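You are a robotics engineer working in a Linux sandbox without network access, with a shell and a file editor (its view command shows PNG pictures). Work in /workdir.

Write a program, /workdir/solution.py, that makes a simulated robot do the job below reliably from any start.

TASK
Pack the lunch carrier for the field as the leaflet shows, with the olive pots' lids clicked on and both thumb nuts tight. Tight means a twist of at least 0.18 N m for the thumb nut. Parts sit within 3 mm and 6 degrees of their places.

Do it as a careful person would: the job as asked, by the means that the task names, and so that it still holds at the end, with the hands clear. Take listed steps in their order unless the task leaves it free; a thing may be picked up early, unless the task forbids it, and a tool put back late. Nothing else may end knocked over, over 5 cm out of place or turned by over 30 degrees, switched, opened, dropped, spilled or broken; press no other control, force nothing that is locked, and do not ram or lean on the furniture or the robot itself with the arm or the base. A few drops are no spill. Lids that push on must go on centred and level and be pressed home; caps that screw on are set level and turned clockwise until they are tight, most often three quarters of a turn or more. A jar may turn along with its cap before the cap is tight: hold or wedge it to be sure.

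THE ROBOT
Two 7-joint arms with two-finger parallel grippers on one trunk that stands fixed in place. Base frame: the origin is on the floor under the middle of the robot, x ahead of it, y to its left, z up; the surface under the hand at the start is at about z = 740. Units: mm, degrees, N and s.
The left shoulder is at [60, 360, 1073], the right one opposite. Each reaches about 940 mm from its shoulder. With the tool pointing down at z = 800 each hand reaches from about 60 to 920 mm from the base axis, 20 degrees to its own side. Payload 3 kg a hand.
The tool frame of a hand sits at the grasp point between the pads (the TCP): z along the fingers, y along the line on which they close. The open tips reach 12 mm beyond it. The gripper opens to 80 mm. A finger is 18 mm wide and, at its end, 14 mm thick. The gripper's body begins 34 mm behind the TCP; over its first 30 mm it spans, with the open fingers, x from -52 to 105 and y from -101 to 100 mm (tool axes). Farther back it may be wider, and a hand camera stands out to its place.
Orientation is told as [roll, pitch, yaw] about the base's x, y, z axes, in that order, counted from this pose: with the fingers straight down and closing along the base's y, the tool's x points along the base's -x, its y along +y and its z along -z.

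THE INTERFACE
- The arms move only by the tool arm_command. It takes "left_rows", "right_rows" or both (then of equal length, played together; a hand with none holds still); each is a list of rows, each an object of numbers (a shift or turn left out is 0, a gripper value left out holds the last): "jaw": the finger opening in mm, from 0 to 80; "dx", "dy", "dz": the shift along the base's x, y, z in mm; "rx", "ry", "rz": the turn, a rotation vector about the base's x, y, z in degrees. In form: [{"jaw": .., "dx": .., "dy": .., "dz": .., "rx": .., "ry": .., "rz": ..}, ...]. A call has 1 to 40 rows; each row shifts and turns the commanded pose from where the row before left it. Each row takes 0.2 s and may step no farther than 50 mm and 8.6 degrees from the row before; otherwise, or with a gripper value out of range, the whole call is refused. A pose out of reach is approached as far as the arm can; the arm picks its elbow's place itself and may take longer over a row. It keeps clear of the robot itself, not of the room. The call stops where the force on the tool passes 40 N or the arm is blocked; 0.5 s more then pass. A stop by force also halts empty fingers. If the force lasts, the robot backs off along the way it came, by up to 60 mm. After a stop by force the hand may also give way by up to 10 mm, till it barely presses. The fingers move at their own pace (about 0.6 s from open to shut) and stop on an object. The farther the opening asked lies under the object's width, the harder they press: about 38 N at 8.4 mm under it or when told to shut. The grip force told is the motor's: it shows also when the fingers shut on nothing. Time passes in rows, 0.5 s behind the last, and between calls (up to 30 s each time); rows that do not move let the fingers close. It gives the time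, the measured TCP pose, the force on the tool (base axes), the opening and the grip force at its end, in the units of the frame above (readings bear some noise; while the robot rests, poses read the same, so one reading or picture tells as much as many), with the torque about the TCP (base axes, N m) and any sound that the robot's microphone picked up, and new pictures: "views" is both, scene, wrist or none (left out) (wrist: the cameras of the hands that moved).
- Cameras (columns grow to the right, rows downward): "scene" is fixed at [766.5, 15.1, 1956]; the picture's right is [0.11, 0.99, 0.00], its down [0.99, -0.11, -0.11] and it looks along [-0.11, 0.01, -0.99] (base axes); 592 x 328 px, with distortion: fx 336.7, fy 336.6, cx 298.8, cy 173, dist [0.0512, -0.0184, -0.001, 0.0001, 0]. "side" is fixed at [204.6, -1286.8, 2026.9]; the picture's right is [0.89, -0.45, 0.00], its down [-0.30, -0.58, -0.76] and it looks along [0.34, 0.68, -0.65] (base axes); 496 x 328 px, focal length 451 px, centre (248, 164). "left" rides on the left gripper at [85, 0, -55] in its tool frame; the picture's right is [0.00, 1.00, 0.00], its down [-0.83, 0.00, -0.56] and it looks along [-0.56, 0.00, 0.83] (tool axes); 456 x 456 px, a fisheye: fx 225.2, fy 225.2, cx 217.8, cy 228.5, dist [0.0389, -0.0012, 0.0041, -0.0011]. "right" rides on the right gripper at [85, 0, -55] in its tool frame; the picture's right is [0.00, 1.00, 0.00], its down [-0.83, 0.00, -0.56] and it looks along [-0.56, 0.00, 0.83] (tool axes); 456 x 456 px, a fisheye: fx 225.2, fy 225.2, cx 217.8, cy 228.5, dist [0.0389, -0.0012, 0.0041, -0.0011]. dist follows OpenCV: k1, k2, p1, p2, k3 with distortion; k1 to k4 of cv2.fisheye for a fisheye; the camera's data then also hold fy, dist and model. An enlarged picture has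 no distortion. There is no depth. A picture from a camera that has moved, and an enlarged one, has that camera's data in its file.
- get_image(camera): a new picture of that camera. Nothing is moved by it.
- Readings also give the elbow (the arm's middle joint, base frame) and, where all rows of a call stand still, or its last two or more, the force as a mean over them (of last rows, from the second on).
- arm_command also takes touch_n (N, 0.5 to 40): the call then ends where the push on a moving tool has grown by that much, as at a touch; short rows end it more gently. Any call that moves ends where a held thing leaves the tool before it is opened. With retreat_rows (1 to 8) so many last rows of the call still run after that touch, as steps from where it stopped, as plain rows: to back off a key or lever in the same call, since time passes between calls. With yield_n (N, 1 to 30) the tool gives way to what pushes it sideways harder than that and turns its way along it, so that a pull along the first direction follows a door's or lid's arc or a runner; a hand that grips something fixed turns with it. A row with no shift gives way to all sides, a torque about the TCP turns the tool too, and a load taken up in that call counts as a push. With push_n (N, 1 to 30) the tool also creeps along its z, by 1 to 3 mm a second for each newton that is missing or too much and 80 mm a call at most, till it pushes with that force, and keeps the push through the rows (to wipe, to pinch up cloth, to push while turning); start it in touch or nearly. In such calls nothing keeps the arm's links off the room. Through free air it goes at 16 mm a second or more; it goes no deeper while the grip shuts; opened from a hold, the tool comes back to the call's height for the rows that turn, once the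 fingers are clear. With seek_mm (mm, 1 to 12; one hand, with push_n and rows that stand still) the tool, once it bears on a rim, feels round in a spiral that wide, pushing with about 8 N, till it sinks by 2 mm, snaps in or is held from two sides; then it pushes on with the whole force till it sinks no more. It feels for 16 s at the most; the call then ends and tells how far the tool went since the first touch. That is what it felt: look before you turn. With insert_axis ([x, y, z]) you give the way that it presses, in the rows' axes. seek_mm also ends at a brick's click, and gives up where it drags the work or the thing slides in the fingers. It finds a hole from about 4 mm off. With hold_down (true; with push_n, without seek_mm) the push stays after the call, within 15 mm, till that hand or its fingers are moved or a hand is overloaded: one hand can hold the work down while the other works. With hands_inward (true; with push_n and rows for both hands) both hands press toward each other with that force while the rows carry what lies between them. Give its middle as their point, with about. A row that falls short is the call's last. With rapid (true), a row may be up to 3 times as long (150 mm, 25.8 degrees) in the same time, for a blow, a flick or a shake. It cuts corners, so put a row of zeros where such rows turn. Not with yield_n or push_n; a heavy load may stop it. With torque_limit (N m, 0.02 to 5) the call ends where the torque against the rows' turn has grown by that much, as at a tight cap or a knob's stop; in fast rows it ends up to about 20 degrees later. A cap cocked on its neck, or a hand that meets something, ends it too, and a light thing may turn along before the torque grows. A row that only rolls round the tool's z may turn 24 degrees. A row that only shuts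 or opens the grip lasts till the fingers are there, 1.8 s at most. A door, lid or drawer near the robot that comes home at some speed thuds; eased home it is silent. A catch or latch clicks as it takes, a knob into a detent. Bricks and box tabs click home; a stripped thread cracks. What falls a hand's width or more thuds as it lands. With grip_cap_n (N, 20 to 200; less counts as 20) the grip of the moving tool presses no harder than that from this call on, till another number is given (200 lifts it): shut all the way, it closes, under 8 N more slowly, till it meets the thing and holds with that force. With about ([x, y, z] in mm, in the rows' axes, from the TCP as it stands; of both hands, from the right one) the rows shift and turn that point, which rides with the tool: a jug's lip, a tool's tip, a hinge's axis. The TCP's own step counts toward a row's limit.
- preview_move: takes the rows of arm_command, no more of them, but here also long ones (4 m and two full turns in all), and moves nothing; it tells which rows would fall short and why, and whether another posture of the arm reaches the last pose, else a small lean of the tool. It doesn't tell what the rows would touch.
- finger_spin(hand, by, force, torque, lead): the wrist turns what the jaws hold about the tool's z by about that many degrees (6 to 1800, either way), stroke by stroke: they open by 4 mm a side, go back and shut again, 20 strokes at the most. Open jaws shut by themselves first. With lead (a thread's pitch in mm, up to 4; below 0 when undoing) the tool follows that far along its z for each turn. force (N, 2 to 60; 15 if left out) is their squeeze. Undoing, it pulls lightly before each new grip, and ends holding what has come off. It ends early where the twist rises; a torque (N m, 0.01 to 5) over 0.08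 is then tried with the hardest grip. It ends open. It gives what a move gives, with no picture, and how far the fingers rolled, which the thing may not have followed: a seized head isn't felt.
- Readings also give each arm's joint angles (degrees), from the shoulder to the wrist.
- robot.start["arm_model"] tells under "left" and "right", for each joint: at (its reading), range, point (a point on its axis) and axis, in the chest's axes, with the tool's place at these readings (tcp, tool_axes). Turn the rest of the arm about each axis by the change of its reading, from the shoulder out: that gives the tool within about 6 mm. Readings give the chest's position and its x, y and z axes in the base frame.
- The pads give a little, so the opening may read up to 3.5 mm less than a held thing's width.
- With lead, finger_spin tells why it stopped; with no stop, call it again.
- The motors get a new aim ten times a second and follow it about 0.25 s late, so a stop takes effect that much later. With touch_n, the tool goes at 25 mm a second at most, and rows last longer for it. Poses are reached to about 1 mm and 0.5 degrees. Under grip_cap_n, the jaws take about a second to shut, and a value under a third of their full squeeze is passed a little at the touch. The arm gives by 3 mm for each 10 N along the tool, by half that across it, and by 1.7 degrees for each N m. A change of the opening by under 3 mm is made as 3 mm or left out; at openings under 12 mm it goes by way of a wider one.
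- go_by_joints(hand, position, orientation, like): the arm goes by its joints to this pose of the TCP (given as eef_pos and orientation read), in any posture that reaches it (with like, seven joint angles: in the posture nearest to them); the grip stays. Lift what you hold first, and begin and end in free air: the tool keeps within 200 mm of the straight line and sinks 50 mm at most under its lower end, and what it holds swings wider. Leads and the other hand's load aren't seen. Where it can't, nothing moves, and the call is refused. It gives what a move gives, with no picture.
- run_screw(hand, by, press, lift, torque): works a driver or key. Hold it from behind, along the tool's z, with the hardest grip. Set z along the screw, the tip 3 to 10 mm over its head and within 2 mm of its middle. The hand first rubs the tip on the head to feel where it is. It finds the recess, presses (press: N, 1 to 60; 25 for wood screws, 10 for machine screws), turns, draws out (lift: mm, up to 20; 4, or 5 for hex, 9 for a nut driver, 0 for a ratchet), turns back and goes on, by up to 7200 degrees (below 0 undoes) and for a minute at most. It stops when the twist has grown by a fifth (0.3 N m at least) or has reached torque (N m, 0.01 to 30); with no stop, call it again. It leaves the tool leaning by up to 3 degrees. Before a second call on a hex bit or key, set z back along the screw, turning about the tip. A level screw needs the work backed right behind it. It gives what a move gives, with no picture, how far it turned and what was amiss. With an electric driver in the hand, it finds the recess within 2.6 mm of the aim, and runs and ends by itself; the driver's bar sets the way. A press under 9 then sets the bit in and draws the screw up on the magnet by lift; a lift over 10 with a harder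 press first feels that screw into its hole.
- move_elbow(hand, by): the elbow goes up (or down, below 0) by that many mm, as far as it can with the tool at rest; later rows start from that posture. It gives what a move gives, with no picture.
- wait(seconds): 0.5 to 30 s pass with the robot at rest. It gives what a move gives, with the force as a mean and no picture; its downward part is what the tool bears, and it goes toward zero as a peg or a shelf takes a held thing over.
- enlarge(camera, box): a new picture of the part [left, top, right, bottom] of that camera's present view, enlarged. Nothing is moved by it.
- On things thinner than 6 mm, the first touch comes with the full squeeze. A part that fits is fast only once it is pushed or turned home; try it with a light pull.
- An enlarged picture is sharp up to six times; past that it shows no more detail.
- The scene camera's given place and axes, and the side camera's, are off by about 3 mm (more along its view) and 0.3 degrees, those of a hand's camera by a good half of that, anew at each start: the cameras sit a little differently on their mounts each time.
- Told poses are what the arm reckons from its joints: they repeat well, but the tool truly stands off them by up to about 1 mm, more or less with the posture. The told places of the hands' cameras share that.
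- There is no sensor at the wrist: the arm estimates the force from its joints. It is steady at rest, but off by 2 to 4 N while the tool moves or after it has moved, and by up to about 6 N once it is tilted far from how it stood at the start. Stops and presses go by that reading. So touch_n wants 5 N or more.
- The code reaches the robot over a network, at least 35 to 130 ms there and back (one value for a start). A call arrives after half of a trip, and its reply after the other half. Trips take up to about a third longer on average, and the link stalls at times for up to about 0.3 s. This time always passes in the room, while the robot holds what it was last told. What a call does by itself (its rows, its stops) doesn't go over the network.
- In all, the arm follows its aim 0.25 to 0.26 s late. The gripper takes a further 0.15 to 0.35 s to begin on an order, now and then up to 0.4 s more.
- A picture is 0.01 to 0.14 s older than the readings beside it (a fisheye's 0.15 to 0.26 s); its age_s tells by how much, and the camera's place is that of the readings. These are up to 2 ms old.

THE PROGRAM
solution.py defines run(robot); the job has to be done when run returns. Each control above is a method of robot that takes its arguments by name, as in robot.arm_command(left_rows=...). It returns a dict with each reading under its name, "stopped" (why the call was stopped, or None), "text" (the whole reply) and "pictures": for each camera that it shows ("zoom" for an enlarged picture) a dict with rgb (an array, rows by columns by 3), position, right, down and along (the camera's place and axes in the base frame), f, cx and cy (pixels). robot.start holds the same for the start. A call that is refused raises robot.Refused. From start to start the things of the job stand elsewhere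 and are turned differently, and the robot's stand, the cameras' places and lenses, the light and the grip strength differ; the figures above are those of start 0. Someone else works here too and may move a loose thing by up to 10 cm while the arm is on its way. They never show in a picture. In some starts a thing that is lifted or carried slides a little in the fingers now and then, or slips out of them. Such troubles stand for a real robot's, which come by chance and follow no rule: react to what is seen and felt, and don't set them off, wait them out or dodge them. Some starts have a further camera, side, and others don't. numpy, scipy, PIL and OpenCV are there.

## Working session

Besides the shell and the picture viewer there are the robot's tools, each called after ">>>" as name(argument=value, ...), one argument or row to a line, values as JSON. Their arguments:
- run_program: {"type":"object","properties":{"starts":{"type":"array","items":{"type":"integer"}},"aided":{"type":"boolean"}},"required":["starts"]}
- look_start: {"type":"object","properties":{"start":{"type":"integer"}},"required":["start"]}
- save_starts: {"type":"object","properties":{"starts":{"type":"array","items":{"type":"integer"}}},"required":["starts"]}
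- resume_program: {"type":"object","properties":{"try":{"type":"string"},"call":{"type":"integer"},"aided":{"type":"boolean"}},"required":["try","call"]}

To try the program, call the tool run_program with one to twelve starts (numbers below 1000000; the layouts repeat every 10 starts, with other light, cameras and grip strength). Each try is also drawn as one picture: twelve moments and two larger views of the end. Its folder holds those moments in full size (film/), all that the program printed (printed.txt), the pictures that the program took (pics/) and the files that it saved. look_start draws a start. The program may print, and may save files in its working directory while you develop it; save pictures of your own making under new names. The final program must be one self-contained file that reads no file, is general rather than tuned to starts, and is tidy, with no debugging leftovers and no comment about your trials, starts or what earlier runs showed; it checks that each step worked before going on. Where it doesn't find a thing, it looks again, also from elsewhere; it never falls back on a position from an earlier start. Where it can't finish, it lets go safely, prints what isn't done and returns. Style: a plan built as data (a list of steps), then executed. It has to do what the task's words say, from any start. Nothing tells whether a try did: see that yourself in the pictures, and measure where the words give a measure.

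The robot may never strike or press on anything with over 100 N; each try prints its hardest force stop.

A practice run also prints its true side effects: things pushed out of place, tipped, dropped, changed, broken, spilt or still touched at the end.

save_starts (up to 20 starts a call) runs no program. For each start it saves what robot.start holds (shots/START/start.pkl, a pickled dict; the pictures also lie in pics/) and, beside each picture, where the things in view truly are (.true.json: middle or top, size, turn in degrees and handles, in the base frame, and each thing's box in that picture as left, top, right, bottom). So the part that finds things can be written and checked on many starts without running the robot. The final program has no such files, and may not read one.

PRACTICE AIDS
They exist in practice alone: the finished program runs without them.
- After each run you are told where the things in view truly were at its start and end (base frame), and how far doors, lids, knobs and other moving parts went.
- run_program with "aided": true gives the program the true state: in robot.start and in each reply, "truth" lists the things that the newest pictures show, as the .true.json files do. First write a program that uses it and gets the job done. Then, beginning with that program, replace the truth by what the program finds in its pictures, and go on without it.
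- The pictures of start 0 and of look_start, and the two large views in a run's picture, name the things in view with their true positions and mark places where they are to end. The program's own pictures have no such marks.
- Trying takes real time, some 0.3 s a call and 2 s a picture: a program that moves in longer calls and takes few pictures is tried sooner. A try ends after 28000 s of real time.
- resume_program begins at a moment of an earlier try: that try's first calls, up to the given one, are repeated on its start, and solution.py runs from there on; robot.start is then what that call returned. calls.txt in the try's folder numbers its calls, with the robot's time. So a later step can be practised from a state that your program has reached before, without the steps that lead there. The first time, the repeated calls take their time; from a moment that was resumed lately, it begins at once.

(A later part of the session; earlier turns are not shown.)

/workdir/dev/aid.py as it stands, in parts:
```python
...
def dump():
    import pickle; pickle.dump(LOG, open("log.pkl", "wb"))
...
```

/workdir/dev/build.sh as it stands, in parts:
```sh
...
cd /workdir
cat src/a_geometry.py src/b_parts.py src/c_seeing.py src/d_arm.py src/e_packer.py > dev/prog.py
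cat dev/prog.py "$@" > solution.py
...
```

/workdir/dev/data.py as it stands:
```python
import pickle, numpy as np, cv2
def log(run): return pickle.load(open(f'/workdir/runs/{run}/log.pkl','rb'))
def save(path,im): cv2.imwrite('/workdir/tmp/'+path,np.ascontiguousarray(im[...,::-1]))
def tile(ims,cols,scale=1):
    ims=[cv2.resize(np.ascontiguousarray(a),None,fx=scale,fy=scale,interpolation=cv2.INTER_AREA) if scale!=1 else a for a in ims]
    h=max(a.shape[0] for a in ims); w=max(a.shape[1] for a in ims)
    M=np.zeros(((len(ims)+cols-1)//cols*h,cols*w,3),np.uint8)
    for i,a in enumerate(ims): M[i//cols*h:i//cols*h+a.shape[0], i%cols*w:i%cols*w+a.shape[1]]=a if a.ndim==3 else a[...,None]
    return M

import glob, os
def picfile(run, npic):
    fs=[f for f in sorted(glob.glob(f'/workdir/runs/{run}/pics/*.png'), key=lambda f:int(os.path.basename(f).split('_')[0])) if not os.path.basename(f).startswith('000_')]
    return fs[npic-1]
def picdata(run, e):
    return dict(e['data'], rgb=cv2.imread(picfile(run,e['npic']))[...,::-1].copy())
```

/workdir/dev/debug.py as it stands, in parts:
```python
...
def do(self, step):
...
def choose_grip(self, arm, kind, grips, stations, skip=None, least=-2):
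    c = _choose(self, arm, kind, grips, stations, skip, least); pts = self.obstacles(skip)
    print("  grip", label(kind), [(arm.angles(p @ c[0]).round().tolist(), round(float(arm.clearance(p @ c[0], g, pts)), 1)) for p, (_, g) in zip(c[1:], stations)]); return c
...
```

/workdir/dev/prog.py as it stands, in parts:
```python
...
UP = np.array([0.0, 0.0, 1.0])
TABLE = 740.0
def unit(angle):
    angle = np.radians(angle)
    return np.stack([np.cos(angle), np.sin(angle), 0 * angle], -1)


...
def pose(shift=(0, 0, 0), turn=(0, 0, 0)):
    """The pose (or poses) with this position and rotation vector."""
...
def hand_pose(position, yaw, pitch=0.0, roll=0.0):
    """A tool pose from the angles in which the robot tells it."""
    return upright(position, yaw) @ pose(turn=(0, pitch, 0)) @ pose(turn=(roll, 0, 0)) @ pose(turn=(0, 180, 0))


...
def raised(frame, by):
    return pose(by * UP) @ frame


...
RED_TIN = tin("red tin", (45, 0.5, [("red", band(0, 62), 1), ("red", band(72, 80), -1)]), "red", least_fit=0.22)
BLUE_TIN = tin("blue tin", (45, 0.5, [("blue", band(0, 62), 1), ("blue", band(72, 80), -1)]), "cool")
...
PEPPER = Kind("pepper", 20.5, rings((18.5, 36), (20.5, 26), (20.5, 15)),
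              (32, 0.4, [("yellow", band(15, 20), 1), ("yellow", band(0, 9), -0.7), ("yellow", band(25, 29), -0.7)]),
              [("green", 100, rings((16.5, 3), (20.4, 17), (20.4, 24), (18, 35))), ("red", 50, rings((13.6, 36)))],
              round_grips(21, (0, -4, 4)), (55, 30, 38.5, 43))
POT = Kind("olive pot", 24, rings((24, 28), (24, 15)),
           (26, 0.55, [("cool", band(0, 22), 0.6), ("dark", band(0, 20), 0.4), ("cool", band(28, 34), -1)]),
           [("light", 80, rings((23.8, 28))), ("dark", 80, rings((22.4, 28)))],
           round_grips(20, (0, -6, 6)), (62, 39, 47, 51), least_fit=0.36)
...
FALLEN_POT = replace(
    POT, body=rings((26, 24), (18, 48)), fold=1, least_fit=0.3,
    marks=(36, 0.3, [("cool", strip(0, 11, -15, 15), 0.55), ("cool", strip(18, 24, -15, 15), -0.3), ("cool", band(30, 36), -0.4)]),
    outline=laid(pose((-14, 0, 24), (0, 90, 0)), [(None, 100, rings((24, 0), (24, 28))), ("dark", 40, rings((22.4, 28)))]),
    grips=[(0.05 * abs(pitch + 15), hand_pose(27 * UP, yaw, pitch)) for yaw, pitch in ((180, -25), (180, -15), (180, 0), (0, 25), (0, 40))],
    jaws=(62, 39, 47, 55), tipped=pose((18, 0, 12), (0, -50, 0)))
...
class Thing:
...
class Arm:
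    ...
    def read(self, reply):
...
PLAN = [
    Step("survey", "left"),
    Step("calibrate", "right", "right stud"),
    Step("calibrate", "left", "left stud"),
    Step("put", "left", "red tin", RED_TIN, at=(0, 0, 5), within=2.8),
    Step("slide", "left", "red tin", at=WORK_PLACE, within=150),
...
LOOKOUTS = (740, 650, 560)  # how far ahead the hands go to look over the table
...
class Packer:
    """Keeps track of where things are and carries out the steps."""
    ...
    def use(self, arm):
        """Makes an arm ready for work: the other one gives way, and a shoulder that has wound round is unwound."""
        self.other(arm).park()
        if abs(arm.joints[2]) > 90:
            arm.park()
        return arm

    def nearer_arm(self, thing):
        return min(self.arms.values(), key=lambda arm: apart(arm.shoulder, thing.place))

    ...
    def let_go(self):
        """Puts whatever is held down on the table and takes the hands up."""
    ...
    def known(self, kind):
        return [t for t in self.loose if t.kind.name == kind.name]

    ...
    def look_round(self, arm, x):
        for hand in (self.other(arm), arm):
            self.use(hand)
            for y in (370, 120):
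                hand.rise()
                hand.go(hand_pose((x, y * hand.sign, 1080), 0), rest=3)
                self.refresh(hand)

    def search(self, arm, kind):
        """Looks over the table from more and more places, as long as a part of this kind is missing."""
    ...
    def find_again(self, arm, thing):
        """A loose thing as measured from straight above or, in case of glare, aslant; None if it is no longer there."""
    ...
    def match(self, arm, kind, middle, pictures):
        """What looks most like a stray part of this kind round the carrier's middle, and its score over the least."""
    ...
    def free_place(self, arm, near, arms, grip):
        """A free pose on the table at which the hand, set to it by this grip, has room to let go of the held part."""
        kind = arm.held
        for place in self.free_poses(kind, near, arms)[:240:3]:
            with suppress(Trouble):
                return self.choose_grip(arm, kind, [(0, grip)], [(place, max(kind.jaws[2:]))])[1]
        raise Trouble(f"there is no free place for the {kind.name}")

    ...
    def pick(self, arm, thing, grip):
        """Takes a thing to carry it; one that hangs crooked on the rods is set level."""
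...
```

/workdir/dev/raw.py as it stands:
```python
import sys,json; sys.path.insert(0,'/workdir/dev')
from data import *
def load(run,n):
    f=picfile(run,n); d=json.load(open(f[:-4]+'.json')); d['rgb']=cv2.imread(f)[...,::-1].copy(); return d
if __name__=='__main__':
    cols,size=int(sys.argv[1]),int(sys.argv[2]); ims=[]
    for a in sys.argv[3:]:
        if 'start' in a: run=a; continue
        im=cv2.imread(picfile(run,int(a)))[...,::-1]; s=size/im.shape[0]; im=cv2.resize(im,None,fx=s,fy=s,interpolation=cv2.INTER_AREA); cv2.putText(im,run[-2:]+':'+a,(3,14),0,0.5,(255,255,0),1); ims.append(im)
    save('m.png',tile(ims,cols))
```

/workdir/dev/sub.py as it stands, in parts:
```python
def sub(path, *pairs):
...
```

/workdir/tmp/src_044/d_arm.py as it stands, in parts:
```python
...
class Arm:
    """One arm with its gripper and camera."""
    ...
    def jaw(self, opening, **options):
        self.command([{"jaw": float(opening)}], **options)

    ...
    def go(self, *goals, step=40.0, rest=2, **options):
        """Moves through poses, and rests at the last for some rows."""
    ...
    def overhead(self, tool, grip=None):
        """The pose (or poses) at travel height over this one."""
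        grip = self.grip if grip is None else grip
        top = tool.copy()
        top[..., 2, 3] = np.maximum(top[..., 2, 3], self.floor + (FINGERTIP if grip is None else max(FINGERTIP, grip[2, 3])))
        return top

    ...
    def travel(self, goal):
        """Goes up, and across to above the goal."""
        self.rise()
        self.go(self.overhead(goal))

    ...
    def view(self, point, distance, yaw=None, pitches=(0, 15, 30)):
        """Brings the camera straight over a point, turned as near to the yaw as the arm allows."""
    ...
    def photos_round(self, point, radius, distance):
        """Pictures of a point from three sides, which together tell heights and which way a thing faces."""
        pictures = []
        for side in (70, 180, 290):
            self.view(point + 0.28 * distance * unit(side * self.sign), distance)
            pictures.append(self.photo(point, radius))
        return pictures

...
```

```bash
cd /workdir; cat > dev/tl.sh <<'E'
#!/bin/sh
# tumble log: last line of each run of like fits, for pots and peppers only
python3 - "$@" <<'P'
import sys,re
run=sys.argv[1]; a=int(sys.argv[2]) if len(sys.argv)>2 else 0; b=int(sys.argv[3]) if len(sys.argv)>3 else 10**9
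out=[]; n=0
for l in open(f'/workdir/runs/{run}/dbg.txt').read().splitlines():
    m=re.match(r'\s*#(\d+)',l) or re.search(r'\(call (\d+)',l)
    if m: n=int(m[1])
    if not a<=n<=b: continue
    m=re.match(r'  #(\d+) p(\d+) (fit|pair|hand) ([a-z ]+) (\d\.\d\d)',l)
    if m:
        if not re.search('olive pot|pepper',m[4]): continue
        if m[3]=='fit' and '-v' not in sys.argv: continue
        key=(m[2],m[3],m[4])
        l=re.sub(r' d \[.*?\]','',l); l=re.sub(r'\s+',' ',l)
        if m[3]=='pair' and out and out[-1][0]==key: out.pop()
        out.append((key,l))
    elif not re.match(r'\s+(carry|stop|lowered|mount)',l): out.append((None,l))
print('\n'.join(l[:150] for _,l in out))
P
E
chmod +x dev/tl.sh; dev/tl.sh 047_start85 0 800
```

```text
== put right pot (call 415)
  #423 new [] gone [('thumb nut', 618, -352)]
  #425 new [('thumb nut', 620, -353)] gone []
 #461 p21 pair olive pot 0.81 at [761.6 32.8 800.9] yaw -86.0 | err [-0.4 -0.2 -1.1] yaw -87.0 tilt 0
 #467 p24 pair olive pot 0.29 at [769.2 -28.9 790.8] yaw -86.4 | err [ -1.8 2.1 -10.2] yaw -88.0 tilt 90
 #467 p24 pair fallen olive pot 0.44 at [770.6 -30.5 802. ] yaw 2.2 | err [-0.4 0.5 1. ] yaw -88.0 tilt 90
 #473 p27 pair fallen olive pot 0.43 at [770.9 -30.9 798.8] yaw 2.1 | err [-0.1 0.1 -2.2] yaw -88.0 tilt 90
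 #473 p27 pair upturned olive pot 0.60 at [761.9 34.1 799.9] yaw -86.0 | err [-0.1 1.1 -2.1] yaw -87.0 tilt 0
 #479 p30 pair upturned olive pot 0.32 at [763.2 -28.2 785.1] yaw -84.3 | err [ -7.8 2.8 -15.9] yaw -88.0 tilt 90
  grip makeshift fallen olive pot27.5 [([117.0, -0.0, 0.0], 5.6)]
  grip makeshift fallen olive pot27.5 [([115.0, -0.0, 0.0], 39.2)]
  #505 new [] gone [('makeshift fallen olive pot27.5', 776, -265)]
  #525 new [('fallen olive pot', 775, -264)] gone []
  #529 new [] gone [('fallen olive pot', 775, -264)]
  #549 new [('fallen olive pot', 775, -265)] gone []
  #553 new [] gone [('fallen olive pot', 775, -265)]
  #565 new [('fallen olive pot', 778, -254)] gone []
  #567 new [] gone [('fallen olive pot', 778, -254)]
  #579 new [('fallen olive pot', 778, -253)] gone []
  #581 new [] gone [('fallen olive pot', 778, -253)]
put right pot: no olive pot is to be found
  #593 new [('fallen olive pot', 779, -256)] gone []
  #597 new [] gone [('fallen olive pot', 779, -256)]
  #619 new [('fallen olive pot', 772, -252)] gone []
  #621 new [] gone [('fallen olive pot', 772, -252)]
  #633 new [('fallen olive pot', 778, -255)] gone []
  #635 new [] gone [('fallen olive pot', 778, -255)]
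  #675 new [('fallen olive pot', 778, -262)] gone []
  #677 new [] gone [('fallen olive pot', 778, -262)]
  #700 new [('fallen olive pot', 772, -253)] gone []
  #702 new [] gone [('fallen olive pot', 772, -253)]
put right pot: no olive pot is to be found
  #744 new [('fallen olive pot', 780, -274)] gone []
  #748 new [] gone [('fallen olive pot', 780, -274)]
  #760 new [('fallen olive pot', 783, -260)] gone []
 #768 p144 pair fallen olive pot 0.39 at [ 776.3 -264.6 740. ] yaw 24.4 | err [-0.7 0.4 4. ] yaw -66.0 tilt 90
  grip fallen olive pot [([24.0, -15.0, -0.0], 20.6)]
  grip fallen olive pot [([180.0, 35.0, 0.0], 24.8)]
  #790 new [('upturned olive pot', 741, -259)] gone [('fallen olive pot', 764, -253)]
  grip upturned olive pot [([55.0, -27.0, -0.0], 16.0)]
put right pot: the olive pot has been moved
gave up on: put right pot
Not done: put right pot; put left pot's lid; press left pot's lid; put right pot's lid; press right pot's lid; centre left pot's lid; centre right pot
```

```bash
cd /workdir; dev/tl.sh 047_start85 500 530 -v; dev/tl.sh 047_start85 760 800 -v | head; python3 dev/raw.py 3 400 047_start85 32 142 143 144 146 147
```

```text
 #505 p34 fit upturned olive pot 0.23 at [ 781.4 -261.6 740. ] yaw 0.0 | err [4.4 3.4 4. ] yaw -66.0 tilt 90
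 #505 p34 fit fallen olive pot 0.17 at [ 780.6 -261.5 740. ] yaw 1.3 | err [3.6 3.5 4. ] yaw -66.0 tilt 90
 #505 p34 fit fallen olive pot 0.15 at [ 646.2 -390.1 740. ] yaw 16.7 | err [11.2 21.9 0. ] yaw -109.0 tilt 0
 #505 p34 fit fallen olive pot 0.18 at [ 643.3 -382. 740. ] yaw 12.4
 #505 p34 fit fallen olive pot 0.17 at [ 644.1 -382.4 740. ] yaw 12.7
 #505 p34 fit fallen olive pot 0.20 at [765.9 -73.1 740. ] yaw 14.3
 #505 p34 fit fallen olive pot 0.16 at [ 766.7 -101.2 740. ] yaw 17.5
 #505 p34 fit fallen olive pot 0.13 at [ 633.4 -357.3 740. ] yaw 15.0 | err [13.4 -4.3 0. ] yaw -85.0 tilt 0
  #505 new [] gone [('makeshift fallen olive pot27.5', 776, -265)]
 #507 p35 fit upturned olive pot 0.26 at [ 785.1 -255.1 740. ] yaw 0.0 | err [8.1 9.9 4. ] yaw -66.0 tilt 90
 #507 p35 fit fallen olive pot 0.26 at [ 783.9 -255.4 740. ] yaw 15.6 | err [6.9 9.6 4. ] yaw -66.0 tilt 90
 #507 p35 fit fallen olive pot 0.17 at [ 621. -355.8 740. ] yaw -5.5 | err [ 1. -2.8 0. ] yaw -85.0 tilt 0
 #507 p35 fit fallen olive pot 0.20 at [ 642.4 -413.6 740. ] yaw 15.3 | err [ 7.4 -1.6 0. ] yaw -109.0 tilt 0
 #507 p35 fit fallen olive pot 0.16 at [ 637. -385.5 740. ] yaw 16.3
 #510 p36 fit fallen olive pot 0.25 at [757.1 87. 740. ] yaw 5.4
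 #515 p38 fit upturned olive pot 0.23 at [ 783.4 -259.9 740. ] yaw 0.0 | err [6.4 5.1 4. ] yaw -66.0 tilt 90
 #515 p38 fit fallen olive pot 0.21 at [ 788. -270.4 740. ] yaw -0.2 | err [11. -5.4 4. ] yaw -66.0 tilt 90
 #515 p38 fit fallen olive pot 0.19 at [ 757.9 -102.5 740. ] yaw 5.6
 #517 p39 fit upturned olive pot 0.28 at [ 786. -264.9 740. ] yaw 0.0 | err [9. 0.1 4. ] yaw -66.0 tilt 90
 #517 p39 fit fallen olive pot 0.26 at [ 778. -255. 740.] yaw 16.1 | err [ 1. 10. 4.] yaw -66.0 tilt 90
 #517 p39 fit fallen olive pot 0.18 at [772.8 137. 740. ] yaw -8.4
 #525 p42 fit upturned olive pot 0.26 at [ 781.2 -260.8 740. ] yaw 0.0 | err [4.2 4.2 4. ] yaw -66.0 tilt 90
 #525 p42 fit fallen olive pot 0.31 at [ 775. -264.4 740. ] yaw 23.2 | err [-2. 0.6 4. ] yaw -66.0 tilt 90
  #525 new [('fallen olive pot', 775, -264)] gone []
 #527 p43 fit upturned olive pot 0.32 at [ 778.3 -267.5 740. ] yaw 0.0 | err [ 1.3 -2.5 4. ] yaw -66.0 tilt 90
 #527 p43 fit fallen olive pot 0.28 at [ 772.7 -254.1 740. ] yaw 11.1 | err [-4.3 10.9 4. ] yaw -66.0 tilt 90
 #529 p44 fit upturned olive pot 0.19 at [ 780.3 -262.6 740. ] yaw 0.0 | err [3.3 2.4 4. ] yaw -66.0 tilt 90
 #529 p44 fit fallen olive pot 0.17 at [ 777.5 -255.2 740. ] yaw 2.5 | err [0.5 9.8 4. ] yaw -66.0 tilt 90
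  #529 new [] gone [('fallen olive pot', 775, -264)]
 #760 p140 fit upturned olive pot 0.26 at [ 783.1 -265.5 740. ] yaw 0.0 | err [ 6.1 -0.5 4. ] yaw -66.0 tilt 90
 #760 p140 fit fallen olive pot 0.32 at [ 782.5 -259.6 740. ] yaw 13.0 | err [5.5 5.4 4. ] yaw -66.0 tilt 90
  #760 new [('fallen olive pot', 783, -260)] gone []
 #762 p141 fit upturned olive pot 0.28 at [ 785.1 -269.3 740. ] yaw 0.0 | err [ 8.1 -4.3 4. ] yaw -66.0 tilt 90
 #762 p141 fit fallen olive pot 0.35 at [ 779.3 -271.8 740. ] yaw 20.5 | err [ 2.3 -6.8 4. ] yaw -66.0 tilt 90
 #768 p144 pair fallen olive pot 0.39 at [ 776.3 -264.6 740. ] yaw 24.4 | err [-0.7 0.4 4. ] yaw -66.0 tilt 90
  grip fallen olive pot [([24.0, -15.0, -0.0], 20.6)]
 #772 p145 fit fallen olive pot 0.43 at [ 775.2 -265.5 740. ] yaw -155.3 | err [-1.8 -0.5 4. ] yaw -66.0 tilt 90
  grip fallen olive pot [([180.0, 35.0, 0.0], 24.8)]
 #790 p146 fit upturned olive pot 0.68 at [ 741. -258.9 740. ] yaw 0.0 | err [0. 0.1 0. ] yaw 95.0 tilt 180
```

View /workdir/tmp/m.png

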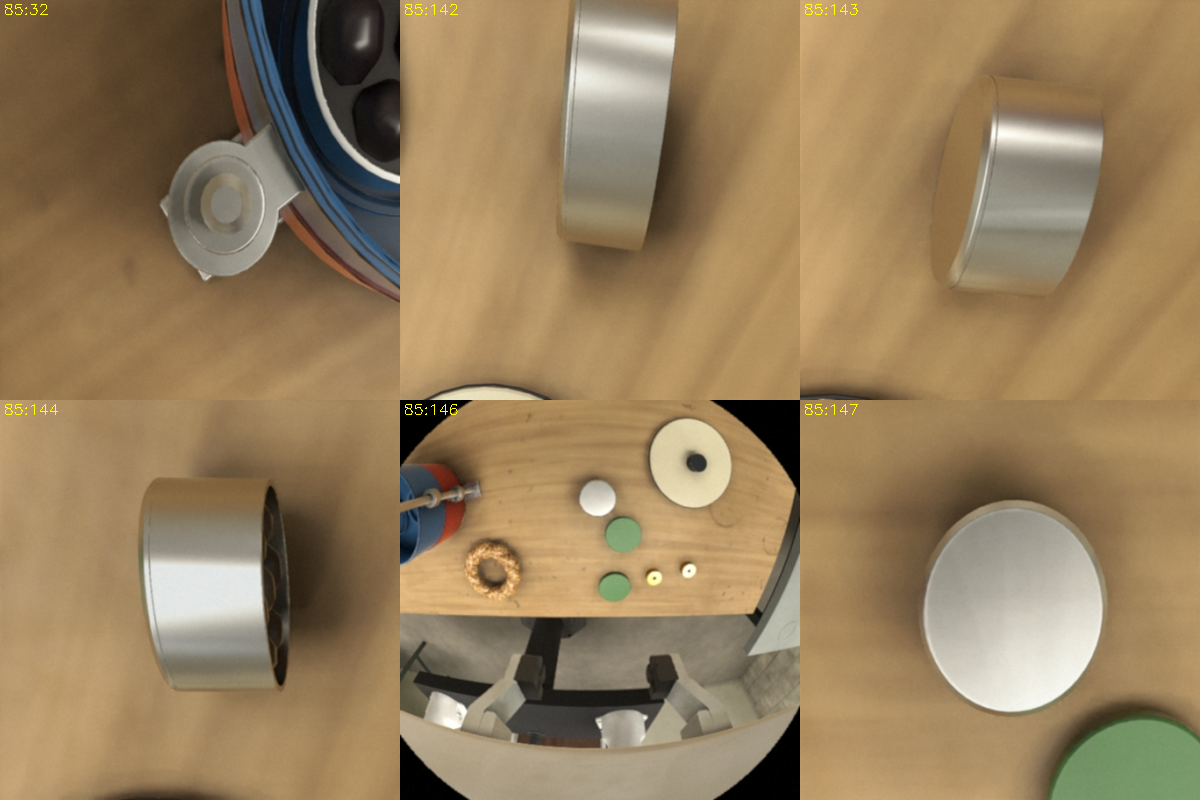

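```bash
cd /workdir/dev; python3 - <<'E'
from sub import sub
sub('d_arm.py',
 ('''            self.view(point + 0.28 * distance * unit(side * self.sign), distance)''','''            self.view(point + 0.35 * distance * unit(side * self.sign), distance, side * self.sign + 180)'''))
E
cat > /workdir/dev/gather.py <<'E'

# ======================= gathering pictures of tumbled parts
PICS = []; TAG = [None]
_photo = Arm.photo
def photo(self, point=None, radius=0.0):
    p = _photo(self, point, radius)
    if TAG[0]: PICS.append(dict(tag=TAG[0], npic=STATE["npic"], camera=p.camera, data={k: v for k, v in p.data.items() if k != "rgb"}, truth=STATE["reply"].get("truth")))
    return p
Arm.photo = photo
def _run(robot):
    p = Packer(robot); p.do(PLAN[0])
    rng = np.random.default_rng(int(robot.start["pictures"]["left"]["rgb"].sum(dtype=np.int64)))
    try:
        for kind, tinkind, n in ((POT, BLUE_TIN, 2), (PEPPER, RED_TIN, 3)):
            for i, thing in enumerate(p.known(kind)[:n]):
                try:
                    arm = p.use(p.nearer_arm(thing)); thing = p.find_again(arm, thing)
                    if not thing: continue
                    grip, thing.pose = p.choose_grip(arm, kind, [(0, hand_pose(22 * UP, 0, -25))], [(thing.pose, thing.opening)], thing)
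                    p.pick(arm, thing, grip)
                    tipped = pose((0, 0, rng.uniform(45, 90))) @ pose(turn=(0, rng.uniform(55, 75), 0))
                    if i == 1 and rng.random() < 0.5 and p.known(tinkind):
                        tin = p.known(tinkind)[0]
                        place = p.choose_grip(arm, kind, [(0, tipped @ grip)], [(pose((*rng.uniform(-20, 10, 2), 40)) @ tin.pose, 60)])[1]
                    else:
                        place = p.free_place(arm, np.array([740, 250 * arm.sign, TABLE]), [arm], tipped @ grip)
                    arm.travel(place @ grip); arm.go(raised(place @ tipped @ grip, 40), place @ tipped @ grip)
                    arm.held = arm.grip = None; arm.jaw(70); robot.wait(seconds=3); arm.go(arm.overhead(place @ grip))
                    p.loose.append(Thing(FALLEN_POT, place))
                except Trouble as t: print("gather", t); p.let_go()
        TAG[0] = ("wide",)
        for x in LOOKOUTS[:2]: p.look_round(p.arms["left"], x)
        seen = {}
        for e in PICS:
            for o in e["truth"]:
                if o["name"] in ("olive pot", "stuffed pepper") and o["tilt"] > 10: seen[tuple(np.round(np.divide(o["centre"], 8)))] = o
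        for i, o in enumerate(seen.values()):
            print(o["name"][-6:], o["centre"], o["tilt"])
            c = np.array(o["centre"], float)
            if c[2] < 740: continue
            try:
                arm = p.use(p.nearer_arm(Thing(POT, pose(c))))
                TAG[0] = ("over", i, o); arm.view(np.r_[c[:2], TABLE], 290); arm.photo()
                TAG[0] = ("far", i, o); arm.photos_round(np.r_[c[:2], TABLE + 20] + np.r_[rng.uniform(-5, 5, 2), 0], 40, 260)
            except Trouble as t: print("gather", t)
    finally:
        pickle.dump(PICS, open("gathered.pkl", "wb"))
E
cd /workdir; dev/build.sh dev/debug.py dev/gather.py
```

```text
1579 solution.py
```

>>> run_program(
  starts=[40,41,42,43,44,45,46,47,48,49],
  aided=true,
)

```text
start 40: the program ran to its end; ended at 324 s after 138 calls; force stops 0; side effects: none; picture: runs/048_start40/film.png
truly, at the start (base frame, mm): carrier frame middle [810.0, 20.0, 835.0], turned -90.0 degrees; red lunch tin middle [911.0, 245.0, 767.0], turned -75.0 degrees; stuffed pepper middle [596.0, 341.0, 759.0], turned -81.0 degrees; stuffed pepper middle [594.0, 273.0, 759.0], turned -66.0 degrees; stuffed pepper middle [615.0, 200.0, 759.0], turned -50.0 degrees; stuffed pepper middle [697.0, 73.0, 759.0], turned -11.0 degrees; blue lunch tin middle [819.0, -183.0, 767.0], turned -94.0 degrees; olive pot middle [623.0, -159.0, 754.0], turned -91.0 degrees; olive pot middle [705.0, -142.0, 754.0], turned -98.0 degrees; cream lunch tin middle [784.0, 453.0, 767.0], turned 1.0 degrees; sesame bread ring middle [639.0, -29.0, 752.0], turned -78.0 degrees; carrier lid middle [821.0, -373.0, 751.0], turned -99.0 degrees; carrier handle middle [741.0, 219.0, 761.0], turned -64.0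 degrees; olive pot lid middle [605.0, -294.0, 745.0], turned -93.0 degrees; olive pot lid middle [688.0, -289.0, 745.0], turned -112.0 degrees; thumb nut middle [607.0, -391.0, 746.0], turned -78.0 degrees
truly, at the end (base frame, mm): carrier frame middle [810.0, 20.0, 835.0], turned -90.0 degrees; red lunch tin middle [911.0, 245.0, 767.0], turned -75.0 degrees; stuffed pepper middle [596.0, 341.0, 759.0], turned -81.0 degrees; stuffed pepper middle [663.0, 221.0, 763.0], turned -74.0 degrees; stuffed pepper middle [889.0, 210.0, 766.0], turned -128.0 degrees; stuffed pepper middle [793.0, 252.0, 760.0], turned 5.0 degrees; blue lunch tin middle [819.0, -183.0, 767.0], turned -94.0 degrees; olive pot middle [611.0, -239.0, 754.0], turned -96.0 degrees; olive pot middle [693.0, -238.0, 754.0], turned -48.0 degrees; cream lunch tin middle [784.0, 453.0, 767.0], turned 1.0 degrees; sesame bread ring middle [639.0, -29.0, 752.0], turned -78.0 degrees; carrier lid middle [821.0, -373.0, 751.0], turned -99.0 degrees; carrier handle middle [741.0, 219.0, 761.0], turned -64.0 degrees; olive pot lid middle [605.0, -294.0, 745.0], turned -93.0 degrees; olive pot lid middle [688.0, -289.0, 745.0], turned -112.0 degrees; thumb nut middle [607.0, -391.0, 746.0], turned -78.0 degrees
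pepper [663.0, 221.0, 763.0] 50
pepper [793.0, 252.0, 760.0] 89
calls 138 real 326 clock None

start 41: the program ran to its end; ended at 345 s after 151 calls; force stops 0; side effects: none; picture: runs/048_start41/film.png
truly, at the start (base frame, mm): carrier frame middle [792.0, 19.0, 835.0], turned -90.0 degrees; red lunch tin middle [891.0, 228.0, 767.0], turned -90.0 degrees; stuffed pepper middle [709.0, 301.0, 759.0], turned -55.0 degrees; stuffed pepper middle [635.0, 285.0, 759.0], turned -104.0 degrees; stuffed pepper middle [582.0, 211.0, 759.0], turned -40.0 degrees; stuffed pepper middle [634.0, 97.0, 759.0], turned -32.0 degrees; blue lunch tin middle [819.0, -190.0, 767.0], turned -90.0 degrees; olive pot middle [635.0, -177.0, 754.0], turned -87.0 degrees; olive pot middle [704.0, -181.0, 754.0], turned -94.0 degrees; cream lunch tin middle [806.0, 446.0, 767.0], turned 20.0 degrees; sesame bread ring middle [646.0, -71.0, 752.0], turned -86.0 degrees; carrier lid middle [854.0, -396.0, 751.0], turned -79.0 degrees; carrier handle middle [700.0, 140.0, 761.0], turned -90.0 degrees; olive pot lid middle [611.0, -271.0, 745.0], turned -55.0 degrees; olive pot lid middle [703.0, -259.0, 745.0], turned -94.0 degrees; thumb nut middle [607.0, -344.0, 746.0], turned -110.0 degrees
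truly, at the end (base frame, mm): carrier frame middle [792.0, 19.0, 835.0], turned -90.0 degrees; red lunch tin middle [891.0, 228.0, 767.0], turned -90.0 degrees; stuffed pepper middle [709.0, 301.0, 759.0], turned -55.0 degrees; stuffed pepper middle [801.0, 293.0, 760.0], turned -174.0 degrees; stuffed pepper middle [868.0, 205.0, 767.0], turned 0.0 degrees; stuffed pepper middle [754.0, 226.0, 760.0], turned -51.0 degrees; blue lunch tin middle [821.0, -186.0, 767.0], turned -89.0 degrees; olive pot middle [635.0, -177.0, 754.0], turned -87.0 degrees; olive pot middle [773.0, -274.0, 754.0], turned 31.0 degrees; cream lunch tin middle [806.0, 446.0, 767.0], turned 20.0 degrees; sesame bread ring middle [646.0, -71.0, 752.0], turned -86.0 degrees; carrier lid middle [854.0, -396.0, 751.0], turned -79.0 degrees; carrier handle middle [700.0, 140.0, 761.0], turned -90.0 degrees; olive pot lid middle [611.0, -271.0, 745.0], turned -55.0 degrees; olive pot lid middle [703.0, -259.0, 745.0], turned -94.0 degrees; thumb nut middle [607.0, -344.0, 746.0], turned -110.0 degrees
gather the olive pot has been moved
pepper [801.0, 293.0, 760.0] 89
pepper [868.0, 205.0, 767.0] 89
pepper [754.0, 226.0, 760.0] 89
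ve pot [773.0, -274.0, 754.0] 180
calls 151 real 343 clock None

start 42: the program ran to its end; ended at 346 s after 146 calls; force stops 0; side effects: none; picture: runs/048_start42/film.png
truly, at the start (base frame, mm): carrier frame middle [810.0, 20.0, 835.0], turned -90.0 degrees; red lunch tin middle [852.0, 233.0, 767.0], turned -81.0 degrees; stuffed pepper middle [609.0, 353.0, 759.0], turned -105.0 degrees; stuffed pepper middle [620.0, 273.0, 759.0], turned -85.0 degrees; stuffed pepper middle [611.0, 205.0, 759.0], turned -53.0 degrees; stuffed pepper middle [591.0, 97.0, 759.0], turned -62.0 degrees; blue lunch tin middle [821.0, -187.0, 767.0], turned -95.0 degrees; olive pot middle [598.0, -140.0, 754.0], turned -92.0 degrees; olive pot middle [667.0, -187.0, 754.0], turned -102.0 degrees; cream lunch tin middle [800.0, 452.0, 767.0], turned 24.0 degrees; sesame bread ring middle [618.0, -17.0, 752.0], turned -77.0 degrees; carrier lid middle [832.0, -388.0, 751.0], turned -102.0 degrees; carrier handle middle [710.0, 165.0, 761.0], turned -95.0 degrees; olive pot lid middle [585.0, -273.0, 745.0], turned -94.0 degrees; olive pot lid middle [667.0, -280.0, 745.0], turned -76.0 degrees; thumb nut middle [614.0, -369.0, 746.0], turned -107.0 degrees
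truly, at the end (base frame, mm): carrier frame middle [810.0, 20.0, 835.0], turned -90.0 degrees; red lunch tin middle [851.0, 233.0, 767.0], turned -81.0 degrees; stuffed pepper middle [609.0, 353.0, 759.0], turned -105.0 degrees; stuffed pepper middle [658.0, 255.0, 760.0], turned 44.0 degrees; stuffed pepper middle [825.0, 254.0, 767.0], turned -78.0 degrees; stuffed pepper middle [750.0, 290.0, 760.0], turned 16.0 degrees; blue lunch tin middle [821.0, -187.0, 767.0], turned -95.0 degrees; olive pot middle [598.0, -140.0, 754.0], turned -92.0 degrees; olive pot middle [857.0, -186.0, 767.0], turned 24.0 degrees; cream lunch tin middle [800.0, 452.0, 767.0], turned 24.0 degrees; sesame bread ring middle [618.0, -17.0, 752.0], turned -77.0 degrees; carrier lid middle [832.0, -388.0, 751.0], turned -102.0 degrees; carrier handle middle [710.0, 165.0, 761.0], turned -95.0 degrees; olive pot lid middle [585.0, -273.0, 745.0], turned -94.0 degrees; olive pot lid middle [667.0, -280.0, 745.0], turned -76.0 degrees; thumb nut middle [614.0, -369.0, 746.0], turned -107.0 degrees
gather the olive pot has been moved
pepper [658.0, 255.0, 760.0] 89
pepper [825.0, 254.0, 767.0] 89
pepper [750.0, 290.0, 760.0] 89
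ve pot [857.0, -186.0, 767.0] 17
calls 146 real 339 clock None

start 43: the program ran to its end; ended at 287 s after 122 calls; force stops 0; side effects: none; picture: runs/048_start43/film.png
truly, at the start (base frame, mm): carrier frame middle [810.0, 20.0, 835.0], turned -90.0 degrees; red lunch tin middle [816.0, 222.0, 767.0], turned -88.0 degrees; stuffed pepper middle [666.0, 391.0, 759.0], turned -69.0 degrees; stuffed pepper middle [604.0, 282.0, 759.0], turned -31.0 degrees; stuffed pepper middle [696.0, 285.0, 759.0], turned -55.0 degrees; stuffed pepper middle [610.0, 135.0, 759.0], turned -61.0 degrees; blue lunch tin middle [819.0, -182.0, 767.0], turned -88.0 degrees; olive pot middle [620.0, -208.0, 754.0], turned -96.0 degrees; olive pot middle [697.0, -189.0, 754.0], turned -96.0 degrees; cream lunch tin middle [815.0, 455.0, 767.0], turned 8.0 degrees; sesame bread ring middle [658.0, -61.0, 752.0], turned -60.0 degrees; carrier lid middle [838.0, -392.0, 751.0], turned -87.0 degrees; carrier handle middle [683.0, 135.0, 761.0], turned -95.0 degrees; olive pot lid middle [603.0, -310.0, 745.0], turned -98.0 degrees; olive pot lid middle [684.0, -292.0, 745.0], turned -83.0 degrees; thumb nut middle [637.0, -426.0, 746.0], turned -122.0 degrees
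truly, at the end (base frame, mm): carrier frame middle [810.0, 20.0, 835.0], turned -90.0 degrees; red lunch tin middle [816.0, 221.0, 767.0], turned -88.0 degrees; stuffed pepper middle [666.0, 391.0, 759.0], turned -69.0 degrees; stuffed pepper middle [604.0, 282.0, 759.0], turned -31.0 degrees; stuffed pepper middle [792.0, 188.0, 767.0], turned 48.0 degrees; stuffed pepper middle [610.0, 135.0, 759.0], turned -61.0 degrees; blue lunch tin middle [811.0, -185.0, 767.0], turned -87.0 degrees; olive pot middle [812.0, -216.0, 761.0], turned -127.0 degrees; olive pot middle [682.0, -205.0, 754.0], turned -86.0 degrees; cream lunch tin middle [815.0, 455.0, 767.0], turned 8.0 degrees; sesame bread ring middle [658.0, -61.0, 752.0], turned -60.0 degrees; carrier lid middle [838.0, -392.0, 751.0], turned -87.0 degrees; carrier handle middle [683.0, 135.0, 761.0], turned -95.0 degrees; olive pot lid middle [603.0, -310.0, 745.0], turned -98.0 degrees; olive pot lid middle [684.0, -292.0, 745.0], turned -83.0 degrees; thumb nut middle [637.0, -426.0, 746.0], turned -122.0 degrees
gather the pepper has been moved
gather the pepper has been moved
pepper [792.0, 188.0, 767.0] 89
ve pot [812.0, -216.0, 761.0] 180
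calls 122 real 295 clock None

start 44: the program ran to its end; ended at 334 s after 146 calls; force stops 0; side effects: none; picture: runs/048_start44/film.png
truly, at the start (base frame, mm): carrier frame middle [811.0, 20.0, 835.0], turned -92.0 degrees; red lunch tin middle [803.0, 230.0, 767.0], turned -89.0 degrees; stuffed pepper middle [644.0, 360.0, 759.0], turned -63.0 degrees; stuffed pepper middle [606.0, 291.0, 759.0], turned -78.0 degrees; stuffed pepper middle [624.0, 222.0, 759.0], turned -23.0 degrees; stuffed pepper middle [606.0, 144.0, 759.0], turned -30.0 degrees; blue lunch tin middle [819.0, -191.0, 767.0], turned -88.0 degrees; olive pot middle [601.0, -173.0, 754.0], turned -62.0 degrees; olive pot middle [700.0, -204.0, 754.0], turned -83.0 degrees; cream lunch tin middle [797.0, 435.0, 767.0], turned -16.0 degrees; sesame bread ring middle [654.0, -45.0, 752.0], turned -117.0 degrees; carrier lid middle [819.0, -373.0, 751.0], turned -88.0 degrees; carrier handle middle [687.0, 176.0, 761.0], turned -93.0 degrees; olive pot lid middle [592.0, -314.0, 745.0], turned -94.0 degrees; olive pot lid middle [703.0, -291.0, 745.0], turned -93.0 degrees; thumb nut middle [715.0, -421.0, 746.0], turned -88.0 degrees
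truly, at the end (base frame, mm): carrier frame middle [811.0, 20.0, 835.0], turned -92.0 degrees; red lunch tin middle [803.0, 230.0, 767.0], turned -89.0 degrees; stuffed pepper middle [644.0, 360.0, 759.0], turned -63.0 degrees; stuffed pepper middle [633.0, 221.0, 760.0], turned -148.0 degrees; stuffed pepper middle [783.0, 200.0, 767.0], turned 92.0 degrees; stuffed pepper middle [743.0, 308.0, 760.0], turned 32.0 degrees; blue lunch tin middle [819.0, -191.0, 767.0], turned -88.0 degrees; olive pot middle [592.0, -207.0, 754.0], turned -57.0 degrees; olive pot middle [669.0, -237.0, 754.0], turned -77.0 degrees; cream lunch tin middle [797.0, 435.0, 767.0], turned -16.0 degrees; sesame bread ring middle [654.0, -45.0, 752.0], turned -117.0 degrees; carrier lid middle [819.0, -373.0, 751.0], turned -88.0 degrees; carrier handle middle [687.0, 176.0, 761.0], turned -93.0 degrees; olive pot lid middle [592.0, -314.0, 745.0], turned -94.0 degrees; olive pot lid middle [703.0, -291.0, 745.0], turned -93.0 degrees; thumb nut middle [715.0, -421.0, 746.0], turned -88.0 degrees
pepper [633.0, 221.0, 760.0] 89
pepper [783.0, 200.0, 767.0] 89
pepper [743.0, 308.0, 760.0] 89
calls 146 real 323 clock None

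start 45: the program ran to its end; ended at 306 s after 134 calls; force stops 1, the hardest at 63 N; side effects: none; picture: runs/048_start45/film.png
truly, at the start (base frame, mm): carrier frame middle [810.0, 20.0, 835.0], turned -90.0 degrees; red lunch tin middle [846.0, 258.0, 767.0], turned -85.0 degrees; stuffed pepper middle [630.0, 368.0, 759.0], turned -96.0 degrees; stuffed pepper middle [600.0, 299.0, 759.0], turned -102.0 degrees; stuffed pepper middle [692.0, 299.0, 759.0], turned -72.0 degrees; stuffed pepper middle [630.0, 137.0, 759.0], turned -48.0 degrees; blue lunch tin middle [848.0, -185.0, 767.0], turned -88.0 degrees; olive pot middle [631.0, -198.0, 754.0], turned -91.0 degrees; olive pot middle [732.0, -204.0, 754.0], turned -107.0 degrees; cream lunch tin middle [789.0, 454.0, 767.0], turned 10.0 degrees; sesame bread ring middle [660.0, -50.0, 752.0], turned -105.0 degrees; carrier lid middle [802.0, -393.0, 751.0], turned -89.0 degrees; carrier handle middle [700.0, 131.0, 761.0], turned -81.0 degrees; olive pot lid middle [599.0, -290.0, 745.0], turned -99.0 degrees; olive pot lid middle [688.0, -298.0, 745.0], turned -89.0 degrees; thumb nut middle [635.0, -412.0, 746.0], turned -109.0 degrees
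truly, at the end (base frame, mm): carrier frame middle [811.0, 19.0, 835.0], turned -91.0 degrees; red lunch tin middle [846.0, 258.0, 767.0], turned -85.0 degrees; stuffed pepper middle [630.0, 368.0, 759.0], turned -96.0 degrees; stuffed pepper middle [763.0, 319.0, 760.0], turned -151.0 degrees; stuffed pepper middle [692.0, 299.0, 759.0], turned -72.0 degrees; stuffed pepper middle [751.0, 198.0, 759.0], turned 18.0 degrees; blue lunch tin middle [848.0, -185.0, 767.0], turned -88.0 degrees; olive pot middle [644.0, -200.0, 754.0], turned -70.0 degrees; olive pot middle [692.0, -251.0, 754.0], turned -107.0 degrees; cream lunch tin middle [789.0, 454.0, 767.0], turned 10.0 degrees; sesame bread ring middle [660.0, -50.0, 752.0], turned -105.0 degrees; carrier lid middle [802.0, -393.0, 751.0], turned -89.0 degrees; carrier handle middle [700.0, 131.0, 761.0], turned -81.0 degrees; olive pot lid middle [599.0, -290.0, 745.0], turned -99.0 degrees; olive pot lid middle [685.0, -313.0, 745.0], turned -84.0 degrees; thumb nut middle [635.0, -412.0, 746.0], turned -109.0 degrees
gather stopped in row 13 (left hand): the force on the tool passed its limit at 63 N (the readings are from af
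gather the pepper has been moved
pepper [763.0, 319.0, 760.0] 89
calls 134 real 319 clock None

start 46: the program ran to its end; ended at 275 s after 124 calls; force stops 0; side effects: none; picture: runs/048_start46/film.png
truly, at the start (base frame, mm): carrier frame middle [810.0, 20.0, 835.0], turned -90.0 degrees; red lunch tin middle [823.0, 232.0, 767.0], turned -88.0 degrees; stuffed pepper middle [689.0, 281.0, 759.0], turned -82.0 degrees; stuffed pepper middle [598.0, 270.0, 759.0], turned -71.0 degrees; stuffed pepper middle [592.0, 199.0, 759.0], turned -43.0 degrees; stuffed pepper middle [601.0, 98.0, 759.0], turned -9.0 degrees; blue lunch tin middle [851.0, -192.0, 767.0], turned -89.0 degrees; olive pot middle [604.0, -209.0, 754.0], turned -86.0 degrees; olive pot middle [700.0, -206.0, 754.0], turned -87.0 degrees; cream lunch tin middle [859.0, 417.0, 767.0], turned 3.0 degrees; sesame bread ring middle [634.0, -65.0, 752.0], turned -72.0 degrees; carrier lid middle [824.0, -415.0, 751.0], turned -99.0 degrees; carrier handle middle [699.0, 127.0, 761.0], turned -78.0 degrees; olive pot lid middle [615.0, -280.0, 745.0], turned -90.0 degrees; olive pot lid middle [704.0, -290.0, 745.0], turned -83.0 degrees; thumb nut middle [696.0, -414.0, 746.0], turned -97.0 degrees
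truly, at the end (base frame, mm): carrier frame middle [810.0, 20.0, 835.0], turned -90.0 degrees; red lunch tin middle [823.0, 232.0, 767.0], turned -88.0 degrees; stuffed pepper middle [728.0, 256.0, 760.0], turned -148.0 degrees; stuffed pepper middle [598.0, 270.0, 759.0], turned -71.0 degrees; stuffed pepper middle [747.0, 377.0, 763.0], turned -78.0 degrees; stuffed pepper middle [601.0, 98.0, 759.0], turned -9.0 degrees; blue lunch tin middle [851.0, -192.0, 767.0], turned -89.0 degrees; olive pot middle [604.0, -209.0, 754.0], turned -86.0 degrees; olive pot middle [705.0, -219.0, 754.0], turned -87.0 degrees; cream lunch tin middle [859.0, 417.0, 767.0], turned 3.0 degrees; sesame bread ring middle [634.0, -65.0, 752.0], turned -72.0 degrees; carrier lid middle [824.0, -415.0, 751.0], turned -99.0 degrees; carrier handle middle [699.0, 127.0, 761.0], turned -78.0 degrees; olive pot lid middle [615.0, -280.0, 745.0], turned -90.0 degrees; olive pot lid middle [704.0, -290.0, 745.0], turned -83.0 degrees; thumb nut middle [696.0, -414.0, 746.0], turned -97.0 degrees
gather the olive pot has been moved
gather the pepper has been moved
pepper [728.0, 256.0, 760.0] 89
pepper [747.0, 377.0, 763.0] 50
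calls 124 real 276 clock None

start 47: the program ran to its end; ended at 346 s after 157 calls; force stops 0; side effects: none; picture: runs/048_start47/film.png
truly, at the start (base frame, mm): carrier frame middle [810.0, 20.0, 835.0], turned -90.0 degrees; red lunch tin middle [826.0, 219.0, 767.0], turned -89.0 degrees; stuffed pepper middle [625.0, 384.0, 759.0], turned -108.0 degrees; stuffed pepper middle [616.0, 295.0, 759.0], turned -65.0 degrees; stuffed pepper middle [632.0, 211.0, 759.0], turned -38.0 degrees; stuffed pepper middle [588.0, 98.0, 759.0], turned -7.0 degrees; blue lunch tin middle [830.0, -180.0, 767.0], turned -90.0 degrees; olive pot middle [626.0, -202.0, 754.0], turned -94.0 degrees; olive pot middle [700.0, -191.0, 754.0], turned -84.0 degrees; cream lunch tin middle [836.0, 402.0, 767.0], turned -6.0 degrees; sesame bread ring middle [617.0, -82.0, 752.0], turned -108.0 degrees; carrier lid middle [819.0, -391.0, 751.0], turned -98.0 degrees; carrier handle middle [700.0, 151.0, 761.0], turned -89.0 degrees; olive pot lid middle [620.0, -291.0, 745.0], turned -92.0 degrees; olive pot lid middle [700.0, -280.0, 745.0], turned -90.0 degrees; thumb nut middle [654.0, -414.0, 746.0], turned -87.0 degrees
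truly, at the end (base frame, mm): carrier frame middle [810.0, 20.0, 835.0], turned -90.0 degrees; red lunch tin middle [826.0, 219.0, 767.0], turned -89.0 degrees; stuffed pepper middle [625.0, 384.0, 759.0], turned -108.0 degrees; stuffed pepper middle [642.0, 246.0, 760.0], turned 53.0 degrees; stuffed pepper middle [741.0, 278.0, 760.0], turned 15.0 degrees; stuffed pepper middle [630.0, 203.0, 763.0], turned 13.0 degrees; blue lunch tin middle [830.0, -180.0, 767.0], turned -90.0 degrees; olive pot middle [669.0, -217.0, 754.0], turned -94.0 degrees; olive pot middle [747.0, -124.0, 754.0], turned 24.0 degrees; cream lunch tin middle [836.0, 402.0, 767.0], turned -6.0 degrees; sesame bread ring middle [617.0, -82.0, 752.0], turned -108.0 degrees; carrier lid middle [819.0, -391.0, 751.0], turned -98.0 degrees; carrier handle middle [700.0, 151.0, 761.0], turned -89.0 degrees; olive pot lid middle [620.0, -291.0, 745.0], turned -92.0 degrees; olive pot lid middle [700.0, -280.0, 745.0], turned -90.0 degrees; thumb nut middle [654.0, -414.0, 746.0], turned -87.0 degrees
pepper [642.0, 246.0, 760.0] 89
pepper [741.0, 278.0, 760.0] 89
pepper [630.0, 203.0, 763.0] 50
ve pot [747.0, -124.0, 754.0] 180
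calls 157 real 351 clock None

start 48: the program ran to its end; ended at 313 s after 140 calls; force stops 0; side effects: none; picture: runs/048_start48/film.png
truly, at the start (base frame, mm): carrier frame middle [810.0, 20.0, 835.0], turned -90.0 degrees; red lunch tin middle [850.0, 239.0, 767.0], turned -105.0 degrees; stuffed pepper middle [581.0, 349.0, 759.0], turned -68.0 degrees; stuffed pepper middle [685.0, 327.0, 759.0], turned -92.0 degrees; stuffed pepper middle [642.0, 201.0, 759.0], turned -18.0 degrees; stuffed pepper middle [656.0, 118.0, 759.0], turned -3.0 degrees; blue lunch tin middle [815.0, -180.0, 767.0], turned -90.0 degrees; olive pot middle [620.0, -189.0, 754.0], turned -116.0 degrees; olive pot middle [693.0, -177.0, 754.0], turned -92.0 degrees; cream lunch tin middle [854.0, 439.0, 767.0], turned -1.0 degrees; sesame bread ring middle [630.0, -59.0, 752.0], turned -105.0 degrees; carrier lid middle [812.0, -395.0, 751.0], turned -92.0 degrees; carrier handle middle [707.0, 122.0, 761.0], turned -91.0 degrees; olive pot lid middle [584.0, -268.0, 745.0], turned -89.0 degrees; olive pot lid middle [675.0, -272.0, 745.0], turned -81.0 degrees; thumb nut middle [604.0, -370.0, 746.0], turned -114.0 degrees
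truly, at the end (base frame, mm): carrier frame middle [808.0, 15.0, 835.0], turned -90.0 degrees; red lunch tin middle [850.0, 239.0, 767.0], turned -105.0 degrees; stuffed pepper middle [581.0, 349.0, 759.0], turned -68.0 degrees; stuffed pepper middle [703.0, 420.0, 759.0], turned -95.0 degrees; stuffed pepper middle [764.0, 331.0, 759.0], turned 22.0 degrees; stuffed pepper middle [741.0, 237.0, 760.0], turned 32.0 degrees; blue lunch tin middle [817.0, -178.0, 767.0], turned -89.0 degrees; olive pot middle [683.0, -200.0, 754.0], turned -112.0 degrees; olive pot middle [752.0, -245.0, 764.0], turned -47.0 degrees; cream lunch tin middle [854.0, 439.0, 767.0], turned -1.0 degrees; sesame bread ring middle [630.0, -59.0, 752.0], turned -105.0 degrees; carrier lid middle [812.0, -395.0, 751.0], turned -92.0 degrees; carrier handle middle [707.0, 122.0, 761.0], turned -91.0 degrees; olive pot lid middle [584.0, -268.0, 745.0], turned -89.0 degrees; olive pot lid middle [675.0, -272.0, 745.0], turned -81.0 degrees; thumb nut middle [604.0, -370.0, 746.0], turned -114.0 degrees
gather the left arm doesn't reach [842. 231. 839.]
gather the pepper has been moved
pepper [741.0, 237.0, 760.0] 89
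ve pot [752.0, -245.0, 764.0] 90
calls 140 real 332 clock None

start 49: the program ran to its end; ended at 296 s after 133 calls; force stops 0; side effects: none; picture: runs/048_start49/film.png
truly, at the start (base frame, mm): carrier frame middle [824.0, 20.0, 835.0], turned -91.0 degrees; red lunch tin middle [830.0, 220.0, 767.0], turned -90.0 degrees; stuffed pepper middle [616.0, 360.0, 759.0], turned -78.0 degrees; stuffed pepper middle [586.0, 289.0, 759.0], turned -58.0 degrees; stuffed pepper middle [587.0, 206.0, 759.0], turned -29.0 degrees; stuffed pepper middle [592.0, 106.0, 759.0], turned -55.0 degrees; blue lunch tin middle [823.0, -191.0, 767.0], turned -92.0 degrees; olive pot middle [594.0, -184.0, 754.0], turned -66.0 degrees; olive pot middle [687.0, -193.0, 754.0], turned -96.0 degrees; cream lunch tin middle [847.0, 437.0, 767.0], turned 34.0 degrees; sesame bread ring middle [661.0, -37.0, 752.0], turned -75.0 degrees; carrier lid middle [842.0, -400.0, 751.0], turned -83.0 degrees; carrier handle middle [694.0, 163.0, 761.0], turned -77.0 degrees; olive pot lid middle [600.0, -293.0, 745.0], turned -57.0 degrees; olive pot lid middle [692.0, -267.0, 745.0], turned -93.0 degrees; thumb nut middle [645.0, -375.0, 746.0], turned -105.0 degrees
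truly, at the end (base frame, mm): carrier frame middle [824.0, 20.0, 835.0], turned -91.0 degrees; red lunch tin middle [830.0, 220.0, 767.0], turned -90.0 degrees; stuffed pepper middle [616.0, 360.0, 759.0], turned -78.0 degrees; stuffed pepper middle [586.0, 289.0, 759.0], turned -58.0 degrees; stuffed pepper middle [639.0, 269.0, 760.0], turned 34.0 degrees; stuffed pepper middle [733.0, 274.0, 760.0], turned -9.0 degrees; blue lunch tin middle [823.0, -191.0, 767.0], turned -92.0 degrees; olive pot middle [613.0, -180.0, 764.0], turned -26.0 degrees; olive pot middle [683.0, -122.0, 754.0], turned -96.0 degrees; cream lunch tin middle [847.0, 437.0, 767.0], turned 34.0 degrees; sesame bread ring middle [661.0, -37.0, 752.0], turned -75.0 degrees; carrier lid middle [842.0, -400.0, 751.0], turned -83.0 degrees; carrier handle middle [694.0, 163.0, 761.0], turned -77.0 degrees; olive pot lid middle [600.0, -293.0, 745.0], turned -57.0 degrees; olive pot lid middle [692.0, -267.0, 745.0], turned -93.0 degrees; thumb nut middle [645.0, -375.0, 746.0], turned -105.0 degrees
gather the olive pot has been moved
gather the pepper has been moved
pepper [639.0, 269.0, 760.0] 89
pepper [733.0, 274.0, 760.0] 89
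ve pot [613.0, -180.0, 764.0] 90
calls 133 real 279 clock None
```

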